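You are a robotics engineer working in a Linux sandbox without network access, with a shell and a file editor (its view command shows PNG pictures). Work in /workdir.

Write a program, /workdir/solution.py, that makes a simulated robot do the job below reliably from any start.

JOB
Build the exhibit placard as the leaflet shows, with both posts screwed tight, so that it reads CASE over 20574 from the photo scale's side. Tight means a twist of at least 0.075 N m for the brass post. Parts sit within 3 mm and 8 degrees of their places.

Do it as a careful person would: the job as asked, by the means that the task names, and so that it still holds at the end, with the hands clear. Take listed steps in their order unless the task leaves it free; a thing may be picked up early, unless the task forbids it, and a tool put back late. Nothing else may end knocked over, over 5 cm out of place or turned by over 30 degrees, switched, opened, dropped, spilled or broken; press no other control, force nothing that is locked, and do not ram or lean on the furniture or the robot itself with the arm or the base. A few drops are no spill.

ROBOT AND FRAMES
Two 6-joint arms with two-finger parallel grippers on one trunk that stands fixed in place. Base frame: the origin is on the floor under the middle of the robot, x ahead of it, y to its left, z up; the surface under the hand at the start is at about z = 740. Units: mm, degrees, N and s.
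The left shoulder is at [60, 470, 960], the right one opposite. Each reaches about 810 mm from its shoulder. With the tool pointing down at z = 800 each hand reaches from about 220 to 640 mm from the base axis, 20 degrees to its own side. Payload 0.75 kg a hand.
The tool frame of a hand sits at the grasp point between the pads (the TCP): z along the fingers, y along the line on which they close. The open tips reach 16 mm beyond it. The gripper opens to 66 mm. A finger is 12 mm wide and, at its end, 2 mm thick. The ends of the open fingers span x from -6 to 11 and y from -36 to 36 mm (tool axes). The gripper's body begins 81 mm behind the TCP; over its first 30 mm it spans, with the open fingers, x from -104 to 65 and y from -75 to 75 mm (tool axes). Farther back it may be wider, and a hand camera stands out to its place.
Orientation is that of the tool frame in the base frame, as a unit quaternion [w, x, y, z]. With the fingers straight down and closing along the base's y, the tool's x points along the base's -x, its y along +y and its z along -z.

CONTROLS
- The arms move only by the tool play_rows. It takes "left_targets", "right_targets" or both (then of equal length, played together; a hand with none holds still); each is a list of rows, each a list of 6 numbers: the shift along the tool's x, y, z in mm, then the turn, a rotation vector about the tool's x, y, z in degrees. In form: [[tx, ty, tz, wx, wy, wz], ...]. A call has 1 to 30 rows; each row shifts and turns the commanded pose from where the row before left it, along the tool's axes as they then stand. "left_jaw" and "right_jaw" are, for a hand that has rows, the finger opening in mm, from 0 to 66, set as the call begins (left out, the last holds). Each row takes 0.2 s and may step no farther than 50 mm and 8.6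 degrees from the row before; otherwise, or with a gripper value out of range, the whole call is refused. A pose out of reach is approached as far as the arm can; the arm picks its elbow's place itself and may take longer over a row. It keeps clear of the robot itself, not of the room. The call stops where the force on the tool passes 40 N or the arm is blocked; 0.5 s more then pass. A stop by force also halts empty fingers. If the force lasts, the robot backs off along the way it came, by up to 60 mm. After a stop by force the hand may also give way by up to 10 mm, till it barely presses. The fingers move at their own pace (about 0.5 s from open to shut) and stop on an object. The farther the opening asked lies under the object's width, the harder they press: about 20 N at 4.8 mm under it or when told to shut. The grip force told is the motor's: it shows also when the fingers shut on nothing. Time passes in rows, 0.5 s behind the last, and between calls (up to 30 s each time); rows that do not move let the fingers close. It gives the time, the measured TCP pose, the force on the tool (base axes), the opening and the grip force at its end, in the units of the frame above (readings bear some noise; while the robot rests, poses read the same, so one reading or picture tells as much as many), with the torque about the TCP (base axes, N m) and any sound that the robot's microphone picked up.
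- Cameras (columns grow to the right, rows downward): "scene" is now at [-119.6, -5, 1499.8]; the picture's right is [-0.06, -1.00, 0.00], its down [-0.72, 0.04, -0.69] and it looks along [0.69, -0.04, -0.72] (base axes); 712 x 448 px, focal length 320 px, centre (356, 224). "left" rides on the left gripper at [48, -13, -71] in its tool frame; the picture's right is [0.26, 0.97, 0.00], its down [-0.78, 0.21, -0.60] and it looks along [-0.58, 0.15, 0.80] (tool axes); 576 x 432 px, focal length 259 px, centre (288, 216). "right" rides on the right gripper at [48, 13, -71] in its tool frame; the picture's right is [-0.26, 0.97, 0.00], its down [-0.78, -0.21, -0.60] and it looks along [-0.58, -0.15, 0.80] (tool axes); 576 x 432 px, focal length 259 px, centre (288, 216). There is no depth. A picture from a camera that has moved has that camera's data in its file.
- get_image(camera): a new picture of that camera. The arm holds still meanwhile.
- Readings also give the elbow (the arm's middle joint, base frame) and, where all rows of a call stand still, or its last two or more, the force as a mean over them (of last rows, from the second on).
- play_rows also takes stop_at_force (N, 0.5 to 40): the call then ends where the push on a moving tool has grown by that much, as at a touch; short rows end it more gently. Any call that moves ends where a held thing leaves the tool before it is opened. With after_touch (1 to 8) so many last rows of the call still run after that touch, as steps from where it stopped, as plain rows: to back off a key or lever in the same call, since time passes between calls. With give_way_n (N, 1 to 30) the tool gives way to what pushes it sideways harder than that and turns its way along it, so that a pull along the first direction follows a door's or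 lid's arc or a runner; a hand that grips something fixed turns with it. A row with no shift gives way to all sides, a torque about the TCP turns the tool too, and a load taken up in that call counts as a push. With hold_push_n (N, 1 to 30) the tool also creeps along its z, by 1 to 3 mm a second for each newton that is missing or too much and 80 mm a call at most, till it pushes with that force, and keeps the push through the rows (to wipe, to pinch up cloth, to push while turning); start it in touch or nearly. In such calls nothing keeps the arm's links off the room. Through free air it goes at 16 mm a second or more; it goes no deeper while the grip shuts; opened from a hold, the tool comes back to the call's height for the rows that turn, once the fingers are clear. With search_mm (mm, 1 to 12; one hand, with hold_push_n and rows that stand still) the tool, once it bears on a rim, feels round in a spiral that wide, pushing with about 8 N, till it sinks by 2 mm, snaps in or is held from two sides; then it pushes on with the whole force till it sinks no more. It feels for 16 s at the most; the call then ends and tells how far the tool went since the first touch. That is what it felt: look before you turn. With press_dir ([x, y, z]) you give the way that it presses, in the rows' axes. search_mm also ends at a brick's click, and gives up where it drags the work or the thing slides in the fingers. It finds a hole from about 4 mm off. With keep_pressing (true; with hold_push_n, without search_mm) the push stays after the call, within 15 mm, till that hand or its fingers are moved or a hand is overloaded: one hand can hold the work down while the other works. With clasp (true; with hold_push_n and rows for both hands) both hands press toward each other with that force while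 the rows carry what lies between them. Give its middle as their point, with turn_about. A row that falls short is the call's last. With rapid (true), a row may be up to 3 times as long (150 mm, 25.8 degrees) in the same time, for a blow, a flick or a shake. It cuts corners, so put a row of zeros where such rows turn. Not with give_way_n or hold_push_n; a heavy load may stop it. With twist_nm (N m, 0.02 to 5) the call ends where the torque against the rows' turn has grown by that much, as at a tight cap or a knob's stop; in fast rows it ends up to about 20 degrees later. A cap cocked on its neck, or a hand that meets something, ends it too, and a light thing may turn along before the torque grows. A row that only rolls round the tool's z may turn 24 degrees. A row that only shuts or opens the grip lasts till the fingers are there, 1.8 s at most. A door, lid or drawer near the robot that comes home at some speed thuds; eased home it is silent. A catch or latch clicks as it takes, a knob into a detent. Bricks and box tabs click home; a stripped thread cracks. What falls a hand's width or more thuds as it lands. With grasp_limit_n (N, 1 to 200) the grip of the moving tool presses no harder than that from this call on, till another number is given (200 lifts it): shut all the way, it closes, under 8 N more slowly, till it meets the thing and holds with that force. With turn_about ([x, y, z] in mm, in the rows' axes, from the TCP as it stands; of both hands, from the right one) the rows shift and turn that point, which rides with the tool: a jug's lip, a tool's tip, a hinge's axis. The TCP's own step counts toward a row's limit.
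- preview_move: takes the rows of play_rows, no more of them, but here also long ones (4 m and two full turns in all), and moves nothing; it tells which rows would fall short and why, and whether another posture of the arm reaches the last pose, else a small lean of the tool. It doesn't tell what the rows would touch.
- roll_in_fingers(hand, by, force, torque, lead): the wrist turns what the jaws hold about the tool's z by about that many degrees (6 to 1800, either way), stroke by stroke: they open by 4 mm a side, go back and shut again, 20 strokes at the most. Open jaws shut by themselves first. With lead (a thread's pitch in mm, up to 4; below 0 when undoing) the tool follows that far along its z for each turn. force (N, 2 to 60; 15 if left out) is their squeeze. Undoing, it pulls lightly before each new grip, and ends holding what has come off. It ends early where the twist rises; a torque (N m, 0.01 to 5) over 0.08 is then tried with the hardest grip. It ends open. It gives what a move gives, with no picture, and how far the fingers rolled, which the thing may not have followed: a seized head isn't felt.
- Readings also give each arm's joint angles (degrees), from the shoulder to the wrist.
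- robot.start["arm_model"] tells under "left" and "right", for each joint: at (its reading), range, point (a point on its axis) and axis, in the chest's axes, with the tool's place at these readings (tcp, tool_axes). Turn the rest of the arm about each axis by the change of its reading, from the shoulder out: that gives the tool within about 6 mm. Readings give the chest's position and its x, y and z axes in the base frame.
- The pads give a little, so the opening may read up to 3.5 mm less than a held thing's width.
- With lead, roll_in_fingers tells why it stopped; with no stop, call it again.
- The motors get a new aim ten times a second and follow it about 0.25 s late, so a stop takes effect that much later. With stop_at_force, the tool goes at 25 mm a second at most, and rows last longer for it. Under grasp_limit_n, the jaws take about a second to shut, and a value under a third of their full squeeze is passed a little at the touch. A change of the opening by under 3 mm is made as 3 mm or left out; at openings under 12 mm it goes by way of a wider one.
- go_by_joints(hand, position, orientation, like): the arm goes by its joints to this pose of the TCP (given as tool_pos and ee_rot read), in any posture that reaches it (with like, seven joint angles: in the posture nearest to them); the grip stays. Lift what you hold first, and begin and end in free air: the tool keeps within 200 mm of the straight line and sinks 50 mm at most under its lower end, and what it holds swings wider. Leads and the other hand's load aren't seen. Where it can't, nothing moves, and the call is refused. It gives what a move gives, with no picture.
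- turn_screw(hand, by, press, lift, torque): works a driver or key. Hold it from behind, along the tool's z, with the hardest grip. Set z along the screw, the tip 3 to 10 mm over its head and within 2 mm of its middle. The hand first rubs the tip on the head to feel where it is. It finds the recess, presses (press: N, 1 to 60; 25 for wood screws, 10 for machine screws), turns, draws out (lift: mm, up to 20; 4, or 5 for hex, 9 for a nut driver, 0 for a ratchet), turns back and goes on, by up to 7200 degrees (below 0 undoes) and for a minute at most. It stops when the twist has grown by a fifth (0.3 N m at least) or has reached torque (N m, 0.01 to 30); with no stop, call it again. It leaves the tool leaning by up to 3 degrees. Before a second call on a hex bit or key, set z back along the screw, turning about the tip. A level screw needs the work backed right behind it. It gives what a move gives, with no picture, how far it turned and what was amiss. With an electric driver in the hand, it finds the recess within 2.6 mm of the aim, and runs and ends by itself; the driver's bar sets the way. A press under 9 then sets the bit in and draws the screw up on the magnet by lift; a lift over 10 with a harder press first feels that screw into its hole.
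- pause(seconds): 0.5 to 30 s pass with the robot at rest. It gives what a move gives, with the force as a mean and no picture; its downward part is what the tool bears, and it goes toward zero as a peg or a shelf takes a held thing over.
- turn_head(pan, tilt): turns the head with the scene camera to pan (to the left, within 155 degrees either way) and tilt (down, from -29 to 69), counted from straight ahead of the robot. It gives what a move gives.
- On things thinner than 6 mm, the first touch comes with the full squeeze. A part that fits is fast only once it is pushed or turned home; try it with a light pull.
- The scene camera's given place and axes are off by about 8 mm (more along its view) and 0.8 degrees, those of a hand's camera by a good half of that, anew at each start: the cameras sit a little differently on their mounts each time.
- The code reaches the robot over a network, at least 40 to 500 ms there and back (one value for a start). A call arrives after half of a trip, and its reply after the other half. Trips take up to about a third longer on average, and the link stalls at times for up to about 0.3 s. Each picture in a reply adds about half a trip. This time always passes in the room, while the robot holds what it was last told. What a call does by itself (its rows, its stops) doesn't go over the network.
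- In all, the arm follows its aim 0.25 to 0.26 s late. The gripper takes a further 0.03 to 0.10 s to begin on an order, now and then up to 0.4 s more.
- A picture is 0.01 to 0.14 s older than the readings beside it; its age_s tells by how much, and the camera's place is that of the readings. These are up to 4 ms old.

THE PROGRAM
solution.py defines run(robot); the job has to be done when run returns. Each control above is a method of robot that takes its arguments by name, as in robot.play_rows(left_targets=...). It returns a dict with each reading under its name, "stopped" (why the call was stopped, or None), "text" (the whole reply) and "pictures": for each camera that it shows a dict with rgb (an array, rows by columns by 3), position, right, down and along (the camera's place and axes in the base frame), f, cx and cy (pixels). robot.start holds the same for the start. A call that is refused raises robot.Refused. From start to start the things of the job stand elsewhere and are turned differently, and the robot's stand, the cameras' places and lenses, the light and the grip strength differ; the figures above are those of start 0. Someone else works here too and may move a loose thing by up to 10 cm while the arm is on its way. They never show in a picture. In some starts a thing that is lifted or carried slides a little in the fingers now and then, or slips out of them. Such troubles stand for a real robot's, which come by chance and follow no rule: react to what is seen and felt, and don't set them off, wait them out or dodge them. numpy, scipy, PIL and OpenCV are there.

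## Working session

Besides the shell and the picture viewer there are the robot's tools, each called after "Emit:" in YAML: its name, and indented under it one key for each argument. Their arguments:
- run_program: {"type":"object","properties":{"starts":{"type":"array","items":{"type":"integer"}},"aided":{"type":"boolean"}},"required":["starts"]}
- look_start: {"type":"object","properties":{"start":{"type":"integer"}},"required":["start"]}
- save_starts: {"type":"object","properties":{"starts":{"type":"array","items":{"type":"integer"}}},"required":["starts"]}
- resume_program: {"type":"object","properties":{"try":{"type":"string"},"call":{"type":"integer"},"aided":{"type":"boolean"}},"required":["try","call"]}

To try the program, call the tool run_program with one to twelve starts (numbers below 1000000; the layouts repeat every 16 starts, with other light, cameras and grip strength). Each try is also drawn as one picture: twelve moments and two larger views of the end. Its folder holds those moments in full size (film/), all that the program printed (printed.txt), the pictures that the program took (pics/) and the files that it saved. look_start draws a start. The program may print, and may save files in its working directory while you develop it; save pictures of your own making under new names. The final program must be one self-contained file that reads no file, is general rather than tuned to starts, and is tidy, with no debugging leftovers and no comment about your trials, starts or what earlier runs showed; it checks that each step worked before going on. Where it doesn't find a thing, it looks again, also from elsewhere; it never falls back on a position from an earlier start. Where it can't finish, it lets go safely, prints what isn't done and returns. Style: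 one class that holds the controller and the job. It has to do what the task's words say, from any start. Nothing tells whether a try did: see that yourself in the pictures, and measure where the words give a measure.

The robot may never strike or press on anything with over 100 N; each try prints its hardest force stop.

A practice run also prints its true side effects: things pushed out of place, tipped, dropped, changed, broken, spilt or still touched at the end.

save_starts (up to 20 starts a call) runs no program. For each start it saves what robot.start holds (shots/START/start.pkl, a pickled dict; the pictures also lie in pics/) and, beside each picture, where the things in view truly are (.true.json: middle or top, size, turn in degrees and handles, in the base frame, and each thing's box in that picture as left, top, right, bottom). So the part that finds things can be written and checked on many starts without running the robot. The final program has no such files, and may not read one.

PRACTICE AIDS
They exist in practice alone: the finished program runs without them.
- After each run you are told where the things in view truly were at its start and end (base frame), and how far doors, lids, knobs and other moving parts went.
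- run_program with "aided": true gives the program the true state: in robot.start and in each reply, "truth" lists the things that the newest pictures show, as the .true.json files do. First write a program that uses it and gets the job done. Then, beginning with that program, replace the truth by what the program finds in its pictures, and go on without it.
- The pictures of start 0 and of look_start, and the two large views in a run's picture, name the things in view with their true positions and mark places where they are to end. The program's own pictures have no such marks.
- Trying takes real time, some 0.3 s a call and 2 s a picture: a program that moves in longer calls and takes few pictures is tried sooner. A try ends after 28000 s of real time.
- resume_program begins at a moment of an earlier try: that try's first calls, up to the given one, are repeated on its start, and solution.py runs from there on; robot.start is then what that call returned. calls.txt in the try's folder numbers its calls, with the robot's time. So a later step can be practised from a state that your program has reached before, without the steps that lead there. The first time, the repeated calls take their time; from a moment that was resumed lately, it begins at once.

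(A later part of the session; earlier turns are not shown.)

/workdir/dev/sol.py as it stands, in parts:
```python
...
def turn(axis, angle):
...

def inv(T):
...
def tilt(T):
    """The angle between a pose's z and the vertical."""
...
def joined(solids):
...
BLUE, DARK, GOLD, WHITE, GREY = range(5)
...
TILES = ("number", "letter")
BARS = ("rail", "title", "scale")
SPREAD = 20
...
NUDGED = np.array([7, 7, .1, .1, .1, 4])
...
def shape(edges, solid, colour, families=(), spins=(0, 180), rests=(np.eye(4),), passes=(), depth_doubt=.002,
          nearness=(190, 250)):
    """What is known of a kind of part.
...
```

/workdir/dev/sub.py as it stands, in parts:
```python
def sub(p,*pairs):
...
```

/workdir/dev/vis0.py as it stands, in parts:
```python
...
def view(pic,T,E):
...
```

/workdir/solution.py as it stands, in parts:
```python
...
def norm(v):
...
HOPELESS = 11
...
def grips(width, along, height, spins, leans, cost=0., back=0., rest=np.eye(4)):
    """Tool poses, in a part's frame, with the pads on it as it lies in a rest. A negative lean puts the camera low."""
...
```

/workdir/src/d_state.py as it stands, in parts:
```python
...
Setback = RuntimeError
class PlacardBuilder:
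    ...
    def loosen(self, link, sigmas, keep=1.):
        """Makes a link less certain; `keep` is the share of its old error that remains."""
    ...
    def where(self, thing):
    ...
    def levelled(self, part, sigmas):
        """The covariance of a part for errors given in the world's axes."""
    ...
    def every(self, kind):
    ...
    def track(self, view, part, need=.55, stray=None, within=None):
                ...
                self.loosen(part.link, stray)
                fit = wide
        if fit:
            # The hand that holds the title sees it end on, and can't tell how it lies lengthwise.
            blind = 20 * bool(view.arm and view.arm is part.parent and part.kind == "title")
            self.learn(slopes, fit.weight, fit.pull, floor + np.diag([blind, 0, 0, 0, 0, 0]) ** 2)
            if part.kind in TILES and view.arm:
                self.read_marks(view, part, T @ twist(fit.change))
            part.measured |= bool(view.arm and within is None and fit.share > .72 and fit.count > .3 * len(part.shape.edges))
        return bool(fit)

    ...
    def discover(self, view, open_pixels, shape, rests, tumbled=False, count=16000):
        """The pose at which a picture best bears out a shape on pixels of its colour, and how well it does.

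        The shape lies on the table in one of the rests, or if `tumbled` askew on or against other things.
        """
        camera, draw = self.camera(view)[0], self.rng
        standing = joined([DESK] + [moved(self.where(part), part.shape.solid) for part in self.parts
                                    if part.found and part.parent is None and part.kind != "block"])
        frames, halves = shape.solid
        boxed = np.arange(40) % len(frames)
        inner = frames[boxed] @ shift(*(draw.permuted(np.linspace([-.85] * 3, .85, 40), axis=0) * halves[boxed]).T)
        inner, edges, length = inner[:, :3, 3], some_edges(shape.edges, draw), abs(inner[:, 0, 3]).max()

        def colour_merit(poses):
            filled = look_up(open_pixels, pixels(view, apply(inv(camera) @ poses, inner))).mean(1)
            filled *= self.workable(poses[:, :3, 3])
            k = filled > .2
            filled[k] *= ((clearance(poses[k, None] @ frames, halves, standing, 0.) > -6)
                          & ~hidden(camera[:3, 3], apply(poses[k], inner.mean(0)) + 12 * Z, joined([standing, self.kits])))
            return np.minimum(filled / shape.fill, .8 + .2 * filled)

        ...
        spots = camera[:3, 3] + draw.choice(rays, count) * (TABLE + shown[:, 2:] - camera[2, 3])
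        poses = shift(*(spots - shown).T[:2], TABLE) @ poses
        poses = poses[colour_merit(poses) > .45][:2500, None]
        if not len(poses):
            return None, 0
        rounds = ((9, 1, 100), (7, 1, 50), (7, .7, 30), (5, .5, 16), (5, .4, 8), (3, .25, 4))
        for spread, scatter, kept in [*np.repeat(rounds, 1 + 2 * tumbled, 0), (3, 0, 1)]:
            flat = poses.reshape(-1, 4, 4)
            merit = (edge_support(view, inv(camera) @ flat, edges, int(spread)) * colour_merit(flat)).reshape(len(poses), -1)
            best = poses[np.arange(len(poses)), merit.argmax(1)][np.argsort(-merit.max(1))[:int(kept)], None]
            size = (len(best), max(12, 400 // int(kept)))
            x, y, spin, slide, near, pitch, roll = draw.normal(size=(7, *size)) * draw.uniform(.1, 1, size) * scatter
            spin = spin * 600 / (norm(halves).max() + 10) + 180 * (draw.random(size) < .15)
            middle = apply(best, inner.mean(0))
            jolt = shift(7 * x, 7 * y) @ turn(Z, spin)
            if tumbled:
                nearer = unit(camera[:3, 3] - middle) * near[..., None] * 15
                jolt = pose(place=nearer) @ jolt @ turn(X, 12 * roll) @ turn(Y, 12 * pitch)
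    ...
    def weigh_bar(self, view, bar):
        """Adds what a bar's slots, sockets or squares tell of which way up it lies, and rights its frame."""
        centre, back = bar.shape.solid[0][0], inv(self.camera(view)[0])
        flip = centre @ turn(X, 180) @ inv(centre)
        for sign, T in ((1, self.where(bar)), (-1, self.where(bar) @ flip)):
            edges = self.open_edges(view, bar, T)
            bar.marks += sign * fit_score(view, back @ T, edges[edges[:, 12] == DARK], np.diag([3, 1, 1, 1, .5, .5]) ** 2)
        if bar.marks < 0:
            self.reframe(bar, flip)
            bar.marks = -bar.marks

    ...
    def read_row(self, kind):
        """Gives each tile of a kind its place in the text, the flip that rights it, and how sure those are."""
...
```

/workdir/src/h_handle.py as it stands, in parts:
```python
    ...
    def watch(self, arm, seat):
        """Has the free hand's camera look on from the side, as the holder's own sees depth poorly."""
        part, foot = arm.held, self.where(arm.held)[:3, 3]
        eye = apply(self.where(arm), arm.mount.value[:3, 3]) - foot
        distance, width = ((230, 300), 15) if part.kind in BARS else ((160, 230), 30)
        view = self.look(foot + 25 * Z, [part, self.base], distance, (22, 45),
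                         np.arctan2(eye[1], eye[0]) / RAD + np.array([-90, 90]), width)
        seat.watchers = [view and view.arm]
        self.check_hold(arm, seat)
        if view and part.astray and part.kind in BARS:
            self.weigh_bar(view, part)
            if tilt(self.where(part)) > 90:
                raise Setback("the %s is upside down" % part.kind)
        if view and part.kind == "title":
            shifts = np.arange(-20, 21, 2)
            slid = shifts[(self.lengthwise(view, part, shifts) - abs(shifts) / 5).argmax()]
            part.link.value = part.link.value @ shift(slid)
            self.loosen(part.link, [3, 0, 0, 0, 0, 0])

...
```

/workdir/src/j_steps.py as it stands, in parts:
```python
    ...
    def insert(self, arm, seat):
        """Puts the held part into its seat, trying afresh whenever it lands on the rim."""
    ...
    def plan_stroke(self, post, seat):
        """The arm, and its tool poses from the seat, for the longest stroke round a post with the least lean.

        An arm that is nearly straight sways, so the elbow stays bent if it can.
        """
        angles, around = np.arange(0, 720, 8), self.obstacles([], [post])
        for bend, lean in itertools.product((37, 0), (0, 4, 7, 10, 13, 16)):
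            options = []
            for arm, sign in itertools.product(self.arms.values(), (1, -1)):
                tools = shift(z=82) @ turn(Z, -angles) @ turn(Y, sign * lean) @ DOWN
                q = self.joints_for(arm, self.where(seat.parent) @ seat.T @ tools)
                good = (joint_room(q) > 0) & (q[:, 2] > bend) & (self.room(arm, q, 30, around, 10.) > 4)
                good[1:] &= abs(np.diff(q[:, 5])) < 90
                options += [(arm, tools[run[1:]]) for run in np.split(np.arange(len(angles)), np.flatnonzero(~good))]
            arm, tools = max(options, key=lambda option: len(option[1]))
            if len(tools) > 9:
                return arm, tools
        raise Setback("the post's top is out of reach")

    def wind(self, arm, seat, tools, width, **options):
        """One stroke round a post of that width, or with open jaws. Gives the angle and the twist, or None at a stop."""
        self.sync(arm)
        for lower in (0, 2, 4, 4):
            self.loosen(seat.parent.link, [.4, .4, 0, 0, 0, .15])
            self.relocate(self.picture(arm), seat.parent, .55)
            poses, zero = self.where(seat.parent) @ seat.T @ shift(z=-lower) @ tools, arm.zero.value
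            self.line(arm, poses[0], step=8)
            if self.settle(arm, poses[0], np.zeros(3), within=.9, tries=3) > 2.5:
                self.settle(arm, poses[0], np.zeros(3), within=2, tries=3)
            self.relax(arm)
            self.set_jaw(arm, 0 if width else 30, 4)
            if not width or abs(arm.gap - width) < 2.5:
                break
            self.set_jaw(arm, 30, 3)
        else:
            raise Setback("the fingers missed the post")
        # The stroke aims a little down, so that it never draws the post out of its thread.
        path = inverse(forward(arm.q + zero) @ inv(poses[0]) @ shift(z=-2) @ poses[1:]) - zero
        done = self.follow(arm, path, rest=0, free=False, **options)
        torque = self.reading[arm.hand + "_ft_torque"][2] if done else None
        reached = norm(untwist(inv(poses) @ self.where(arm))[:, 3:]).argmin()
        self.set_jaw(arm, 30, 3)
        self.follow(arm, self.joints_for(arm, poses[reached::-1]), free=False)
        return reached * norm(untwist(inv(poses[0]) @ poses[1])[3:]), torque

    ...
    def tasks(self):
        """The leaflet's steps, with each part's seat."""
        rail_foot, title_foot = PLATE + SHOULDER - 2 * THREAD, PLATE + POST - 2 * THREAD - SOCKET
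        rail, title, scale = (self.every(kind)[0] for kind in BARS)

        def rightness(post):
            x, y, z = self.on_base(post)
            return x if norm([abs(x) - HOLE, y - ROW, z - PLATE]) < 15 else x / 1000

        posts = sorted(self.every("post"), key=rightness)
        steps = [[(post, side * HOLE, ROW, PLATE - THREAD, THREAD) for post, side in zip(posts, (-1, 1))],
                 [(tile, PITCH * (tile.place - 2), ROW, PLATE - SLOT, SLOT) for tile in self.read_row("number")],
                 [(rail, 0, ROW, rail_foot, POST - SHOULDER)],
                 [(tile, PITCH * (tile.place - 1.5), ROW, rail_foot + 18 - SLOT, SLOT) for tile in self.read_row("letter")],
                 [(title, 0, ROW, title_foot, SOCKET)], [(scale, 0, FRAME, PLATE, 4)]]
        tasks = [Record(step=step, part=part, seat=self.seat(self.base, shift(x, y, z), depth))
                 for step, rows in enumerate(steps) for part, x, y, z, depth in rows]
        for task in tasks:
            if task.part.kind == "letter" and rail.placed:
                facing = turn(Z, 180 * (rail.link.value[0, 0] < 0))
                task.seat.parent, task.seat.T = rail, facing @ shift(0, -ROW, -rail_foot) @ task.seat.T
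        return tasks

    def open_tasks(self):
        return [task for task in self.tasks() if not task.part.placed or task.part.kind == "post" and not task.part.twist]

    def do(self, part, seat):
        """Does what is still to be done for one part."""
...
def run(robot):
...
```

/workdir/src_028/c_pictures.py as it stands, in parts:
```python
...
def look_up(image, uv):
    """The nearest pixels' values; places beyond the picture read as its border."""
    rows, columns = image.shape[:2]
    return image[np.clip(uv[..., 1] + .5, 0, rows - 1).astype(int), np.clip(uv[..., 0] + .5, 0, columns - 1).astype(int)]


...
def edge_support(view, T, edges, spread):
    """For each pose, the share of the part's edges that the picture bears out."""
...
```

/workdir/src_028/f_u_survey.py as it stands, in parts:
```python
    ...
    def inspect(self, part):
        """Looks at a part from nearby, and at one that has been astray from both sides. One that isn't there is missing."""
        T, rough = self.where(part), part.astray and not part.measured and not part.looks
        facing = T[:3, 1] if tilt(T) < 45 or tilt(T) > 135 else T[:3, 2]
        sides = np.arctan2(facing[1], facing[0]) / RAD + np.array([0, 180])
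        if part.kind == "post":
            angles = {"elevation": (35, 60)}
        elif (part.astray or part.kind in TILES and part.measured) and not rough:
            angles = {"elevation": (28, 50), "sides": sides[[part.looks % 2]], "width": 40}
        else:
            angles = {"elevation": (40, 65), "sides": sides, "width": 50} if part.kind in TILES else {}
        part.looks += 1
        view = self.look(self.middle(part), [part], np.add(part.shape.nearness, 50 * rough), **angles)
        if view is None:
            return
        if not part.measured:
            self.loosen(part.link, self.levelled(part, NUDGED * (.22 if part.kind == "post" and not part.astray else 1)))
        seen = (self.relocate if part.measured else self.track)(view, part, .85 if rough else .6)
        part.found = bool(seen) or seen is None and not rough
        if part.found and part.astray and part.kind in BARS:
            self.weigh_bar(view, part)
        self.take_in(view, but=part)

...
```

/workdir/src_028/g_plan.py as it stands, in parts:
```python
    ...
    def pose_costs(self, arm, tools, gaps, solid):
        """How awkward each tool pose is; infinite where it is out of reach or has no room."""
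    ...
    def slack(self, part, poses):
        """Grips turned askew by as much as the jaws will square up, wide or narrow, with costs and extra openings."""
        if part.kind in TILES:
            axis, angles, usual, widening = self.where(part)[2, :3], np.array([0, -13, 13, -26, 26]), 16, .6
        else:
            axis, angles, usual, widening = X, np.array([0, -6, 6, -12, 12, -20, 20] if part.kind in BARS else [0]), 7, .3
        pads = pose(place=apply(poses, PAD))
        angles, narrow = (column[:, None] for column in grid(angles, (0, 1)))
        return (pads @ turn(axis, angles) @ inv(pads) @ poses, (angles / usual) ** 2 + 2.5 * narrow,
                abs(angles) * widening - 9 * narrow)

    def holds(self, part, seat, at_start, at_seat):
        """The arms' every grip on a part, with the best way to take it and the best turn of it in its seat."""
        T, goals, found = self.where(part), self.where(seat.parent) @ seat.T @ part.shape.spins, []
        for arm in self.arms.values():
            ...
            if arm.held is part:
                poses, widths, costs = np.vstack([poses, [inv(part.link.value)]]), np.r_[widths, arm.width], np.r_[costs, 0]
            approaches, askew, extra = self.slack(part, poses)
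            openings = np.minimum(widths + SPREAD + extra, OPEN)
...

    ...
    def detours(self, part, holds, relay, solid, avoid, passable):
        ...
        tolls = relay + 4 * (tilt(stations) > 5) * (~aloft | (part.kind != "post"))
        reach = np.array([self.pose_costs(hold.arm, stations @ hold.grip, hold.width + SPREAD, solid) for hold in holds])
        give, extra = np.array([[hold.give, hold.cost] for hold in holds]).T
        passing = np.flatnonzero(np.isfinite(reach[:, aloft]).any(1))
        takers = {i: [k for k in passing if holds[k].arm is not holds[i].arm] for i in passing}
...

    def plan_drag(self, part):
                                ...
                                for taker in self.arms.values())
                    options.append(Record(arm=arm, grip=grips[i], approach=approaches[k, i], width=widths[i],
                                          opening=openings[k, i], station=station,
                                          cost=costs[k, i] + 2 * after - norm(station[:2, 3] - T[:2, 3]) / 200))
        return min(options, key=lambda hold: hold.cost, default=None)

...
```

```bash
cd /workdir && python3 - <<'E'
import sys; sys.path.insert(0,'dev')
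from sub import sub
sub('src/h_handle.py',("""        if view and part.kind == "title":
            shifts""","""        if view and part.astray and part.kind in BARS:
            self.weigh_bar(view, part)
            if tilt(self.where(part)) > 90:
                raise Setback("the %s is upside down" % part.kind)
        if view and part.kind == "title":
            shifts""")) if 'upside down' not in open('src/h_handle.py').read() else None
sub('src/c_pictures.py',("""    return image[np.clip(uv[..., 1] + .5, 0, rows - 1).astype(int), np.clip(uv[..., 0] + .5, 0, columns - 1).astype(int)]
""","""    nearest = np.clip(uv + .5, 0, (columns - 1, rows - 1)).astype(int)
    return image[nearest[..., 1], nearest[..., 0]]
"""))
sub('src/d_state.py',("""            part.measured |= bool(view.arm and within is None and fit.share > .72 and fit.count > .3 * len(part.shape.edges))
""","""            clear = fit.share > .72 and fit.count > .3 * len(part.shape.edges)
            part.measured |= bool(view.arm and within is None and clear)
"""),("""        frames, halves = shape.solid
        boxed""","""        (frames, halves), screens = shape.solid, joined([standing, self.kits])
        boxed"""),
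("""+ 12 * Z, joined([standing, self.kits])))""","""+ 12 * Z, screens))"""),
("""            merit = (edge_support(view, inv(camera) @ flat, edges, int(spread)) * colour_merit(flat)).reshape(len(poses), -1)
""","""            merit = edge_support(view, inv(camera) @ flat, edges, int(spread)) * colour_merit(flat)
            merit = merit.reshape(len(poses), -1)
"""),
("""        flip = centre @ turn(X, 180) @ inv(centre)
""","""        flip, leeway = centre @ turn(X, 180) @ inv(centre), np.diag([3, 1, 1, 1, .5, .5]) ** 2
"""),
("""edges[edges[:, 12] == DARK], np.diag([3, 1, 1, 1, .5, .5]) ** 2)""","""edges[edges[:, 12] == DARK], leeway)"""))
sub('src/f_u_survey.py',('''"""Looks at a part from nearby, and at one that has been astray from both sides. One that isn't there is missing."""''',
'''"""Looks at a part from nearby, from both sides if it has been astray. One that isn't there is missing."""'''),
("""            self.loosen(part.link, self.levelled(part, NUDGED * (.22 if part.kind == "post" and not part.astray else 1)))
""","""            stored = part.kind == "post" and not part.astray
            self.loosen(part.link, self.levelled(part, NUDGED * (.22 if stored else 1)))
"""))
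sub('src/g_plan.py',("""            axis, angles, usual, widening = X, np.array([0, -6, 6, -12, 12, -20, 20] if part.kind in BARS else [0]), 7, .3
""","""            angles = np.array([0, -6, 6, -12, 12, -20, 20] if part.kind in BARS else [0])
            axis, usual, widening = X, 7, .3
"""),
("""                poses, widths, costs = np.vstack([poses, [inv(part.link.value)]]), np.r_[widths, arm.width], np.r_[costs, 0]
""","""                poses = np.vstack([poses, [inv(part.link.value)]])
                widths, costs = np.r_[widths, arm.width], np.r_[costs, 0]
"""),
("""        reach = np.array([self.pose_costs(hold.arm, stations @ hold.grip, hold.width + SPREAD, solid) for hold in holds])
""","""        reach = np.array([self.pose_costs(hold.arm, stations @ hold.grip, hold.width + SPREAD, solid)
                          for hold in holds])
"""))
sub('src/j_steps.py',("""                options += [(arm, tools[run[1:]]) for run in np.split(np.arange(len(angles)), np.flatnonzero(~good))]
""","""                stretches = np.split(np.arange(len(angles)), np.flatnonzero(~good))
                options += [(arm, tools[stretch[1:]]) for stretch in stretches]
"""),
("""        posts = sorted(self.every("post"), key=rightness)
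""","""        posts = sorted(self.every("post"), key=rightness)
        numbers, letters = (self.read_row(kind) for kind in TILES)
"""),('for tile in self.read_row("number")],','for tile in numbers],'),('for tile in self.read_row("letter")],','for tile in letters],'),
("""        return [task for task in self.tasks() if not task.part.placed or task.part.kind == "post" and not task.part.twist]
""","""        return [task for task in self.tasks()
                if not task.part.placed or task.part.kind == "post" and not task.part.twist]
"""))
E
awk 'length>120 {print FILENAME": "FNR": "length}' src/*.py; grep -c "upside down" src/h_handle.py; python3 dev/build.py dev/e12.py && timeout 550 python3 dev/offplan.py 41 20 36 57 4 10
```

```text
src/j_steps.py: 128: 121
1
41 DRAG20(32.8) p:R11-50/0(2.2)^p:L16-40/0(2.8,0.8)  DRAG100(18.6) n:L12-40/13(2.1,2.6)  n> ?t:R22-35/6(6.3)>r:L24-21/0(1.4,0.4)  ?t:R22-35/6(6.3)>l:L12-30/0(0.6,0.6)  l> t:R22-35/6(6.3,3.8)  cpu 30
20 DRAG20(30.4) p:R11-50/0(2.2)^p:L16-40/0(2.8,0.8)  n:L40-30/13(4.2,2.2)  n:L12-10/13(1.0)>n:L12-60/0(3.1,3.9)  n> n:L12-0/0(0.0)>n:L12-0/0(0.0)>n:L12-0/0(0.0)>n:R12-60/0(3.1,3.9)  l> l> l> DRAG160(3.7) t:L22-21/6(1.4)>t:R22-35/0(1.5,1.8)  cpu 49
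36 DRAG20(30.8) p:R11-50/0(2.2)^p:L16-40/0(2.8,0.8)  DRAG40(29.1) n:L40-30/0(1.9,2.7)  n:L12-0/0(0.3)>n:L12-60/0(3.2,4.0)  n> n> n:L40-30/13(4.2)>n:R12-60/0(3.1,3.9)  ?t:L22-28/20(12.2)>DRAG100(2.7) r:R24-35/0(1.9,1.0)  l> l> l> t> cpu 41
57 ?t:R22-35/20(13.1)>DRAG120(3.1) p:R16-50/0(2.3,2.0)  n:L12-60/0(3.1,4.0)  n> n> l> cpu 27
4 ?t:L22+14/12(7.0)>p:R16-30/0(1.7,0.4)  p> n:L12-0/0(0.0)>n:L12-60/0(3.1,3.9)  n:L12-0/0(0.0)>n:R12-60/0(3.1,3.9)  l> cpu 30
10 ?l:L40-30/13(3.0)>?t:R22-28/12(6.7)>p:R16-30/0(1.7,0.4)  p> ?t:R22-28/12(6.4)>n:L12-0/0(0.2)>n:L12-40/0(0.8,1.2)  ?t:R22-28/12(6.4)>r:L24-21/0(1.4,0.2)  ?t:R22-28/12(6.4)>l:L12+30/0(0.9,1.7)  t:R22-28/12(6.4)>t:L22-21/0(0.2,0.3)  cpu 38
```

```bash
cd /workdir && python3 - <<'E'
import sys; sys.path.insert(0,'dev')
from sub import sub
sub('src/g_plan.py',("""                    options.append(Record(arm=arm, grip=grips[i], approach=approaches[k, i], width=widths[i],
                                          opening=openings[k, i], station=station,
                                          cost=costs[k, i] + 2 * after - norm(station[:2, 3] - T[:2, 3]) / 200))
""","""                    far = norm(station[:2, 3] - T[:2, 3])
                    if after < HOPELESS or far > 50:
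                        options.append(Record(arm=arm, grip=grips[i], approach=approaches[k, i], width=widths[i],
                                              opening=openings[k, i], station=station,
                                              cost=costs[k, i] + 2 * after - far / 200))
"""))
sub('src/j_steps.py',('''"""One stroke round a post of that width, or with open jaws. Gives the angle and the twist, or None at a stop."""''',
'''"""One stroke round a post of that width, or with open jaws. Gives the angle and the twist (None at a stop)."""'''))
E
awk 'length>120 {print FILENAME": "FNR": "length}' src/*.py; python3 dev/build.py dev/e12.py && timeout 550 python3 dev/offplan.py 41 20 36 57; python3 dev/build.py; python3 -m pyflakes solution.py 2>&1 | head; wc solution.py; cat dev/e12.py | head -40
```

```text
41 DRAG60(34.1) p:R11-50/0(2.2)^p:L16-40/0(2.8,0.8)  ?t:L22-21/12(5.9)>n:L40-0/0(2.2)>n:L12-10/0(1.4,1.7)  ?t:L22-35/6(4.6)>r:L24-21/0(1.4,0.4)  ?t:L22-35/6(4.6)>l:L12-30/0(0.6,0.6)  l> t:L22-35/12(5.4,0.6)  cpu 30
20 DRAG160(35.1) p:R11-50/0(2.2)^p:L16-40/0(2.8,0.8)  ?t:R22-35/6(6.7)>n:L40-30/13(4.2,2.2)  n:L12-10/13(1.0)>n:L12-60/0(3.1,3.9)  n> n:L12-0/0(0.0)>n:L12-0/0(0.0)>n:R12-60/0(3.1,3.9)  ?t:R22-35/6(6.7)>r:R24-35/0(1.9,3.3)  ?t:R22-35/6(6.7)>l:L12-30/0(0.4,1.7)  l> l> l> t:R22-35/6(6.7,3.7)  cpu 43
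36 DRAG160(31.9) p:R11-50/0(2.2)^p:L16-40/0(2.8,0.8)  ?t:R22-35/6(5.7)>n:L40-30/0(1.9,2.7)  n:L12-0/0(0.3)>n:L12-60/0(3.5,4.0)  n> n> n:L40-30/0(2.0)>n:R12-60/0(3.1,3.9)  ?t:R22-35/6(5.7)>r:R24-35/0(1.9,1.0)  ?t:R22-35/6(5.7)>l:L12+30/0(0.9,2.2)  l> l> l> t:R22-35/6(5.7,3.6)  cpu 39
57 ?t:R22-35/20(13.1)>DRAG120(3.1) p:R16-50/0(2.3,2.0)  n:L12-60/0(3.1,4.0)  n> n> l> cpu 26
python3.13: No module named pyflakes
  2124  14012 113345 solution.py
def _peck(s,arm,seat,aim):
    s.hov=None; h=PlacardBuilder.peck(s,arm,seat,aim); tr(s,arm.held); s.say('PECK',arm.held.kind,'%.1f'%h,'aim',np.array(aim,float),'hover',s.hov[:3],'seen',s.offset(arm.held,seat),'F',arm.force); return h
def _lower(s,arm,seat,*a,**k):
    if s.hov is None: s.hov=s.offset(arm.held,seat)
    PlacardBuilder.lower(s,arm,seat,*a,**k)
Dev.peck=_peck; Dev.lower=_lower; Dev.hov=None
def _wind(s,arm,seat,tools,width,**o):
    n=len(s.robot.log); r=PlacardBuilder.wind(s,arm,seat,tools,width,**o); h=arm.hand
    T=[t for c in s.robot.log[n:] for t in c[2].get('truth',[])]; P=apply(s.where(seat.parent)@seat.T,66*Z)
    y=[(t['yaw'],t['foot_top_z'][0]) for t in T if t['name']=='brass post' and norm(t['centre']-P)<20][:1]; B=[(t['centre'][:2],t['yaw']) for t in T if t['name']=='placard base'][:1]
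    s.say('WIND',h,'n',len(tools),'%.0f %s'%r,'before',y,B)
    return r
Dev.wind=_wind
def _mark(name):
    def f(s,*a,**k):
        p=[x for x in a if hasattr(x,'kind')]
        s.say('>>',name,*[(x.kind,x.number) for x in p],'t=%.0f'%s.reading['clock']); r=getattr(PlacardBuilder,name)(s,*a,**k)
        if name in('put',): tr(s,p[0]); s.say('PUT',p[0].kind,s.offset(p[0],a[1]))
        if name=='screw': s.say('SCREWED',p[0].turned,'%.3f'%p[0].twist)
        if name=='survey': s.say('TILES',[(p.number,TEXT[p.kind][p.place],'%.2f'%p.sureness) for p in s.parts if p.kind in TILES])
        return r
    setattr(Dev,name,f)
for _n in('survey','put','screw','pick','set_down','review','recover','finish','confirm'): _mark(_n)
_print=print
def exp(b):
    global print
    seen=[]
    def print(*a):
        b.say('PRINT',*a); seen.append(a)
        if seen.count(a)==1: _print(*a)
        if seen.count(a)>=3 or len(seen)>7: raise KeyError('enough')
    b.build()
def run(robot): guarded(robot,exp)
```

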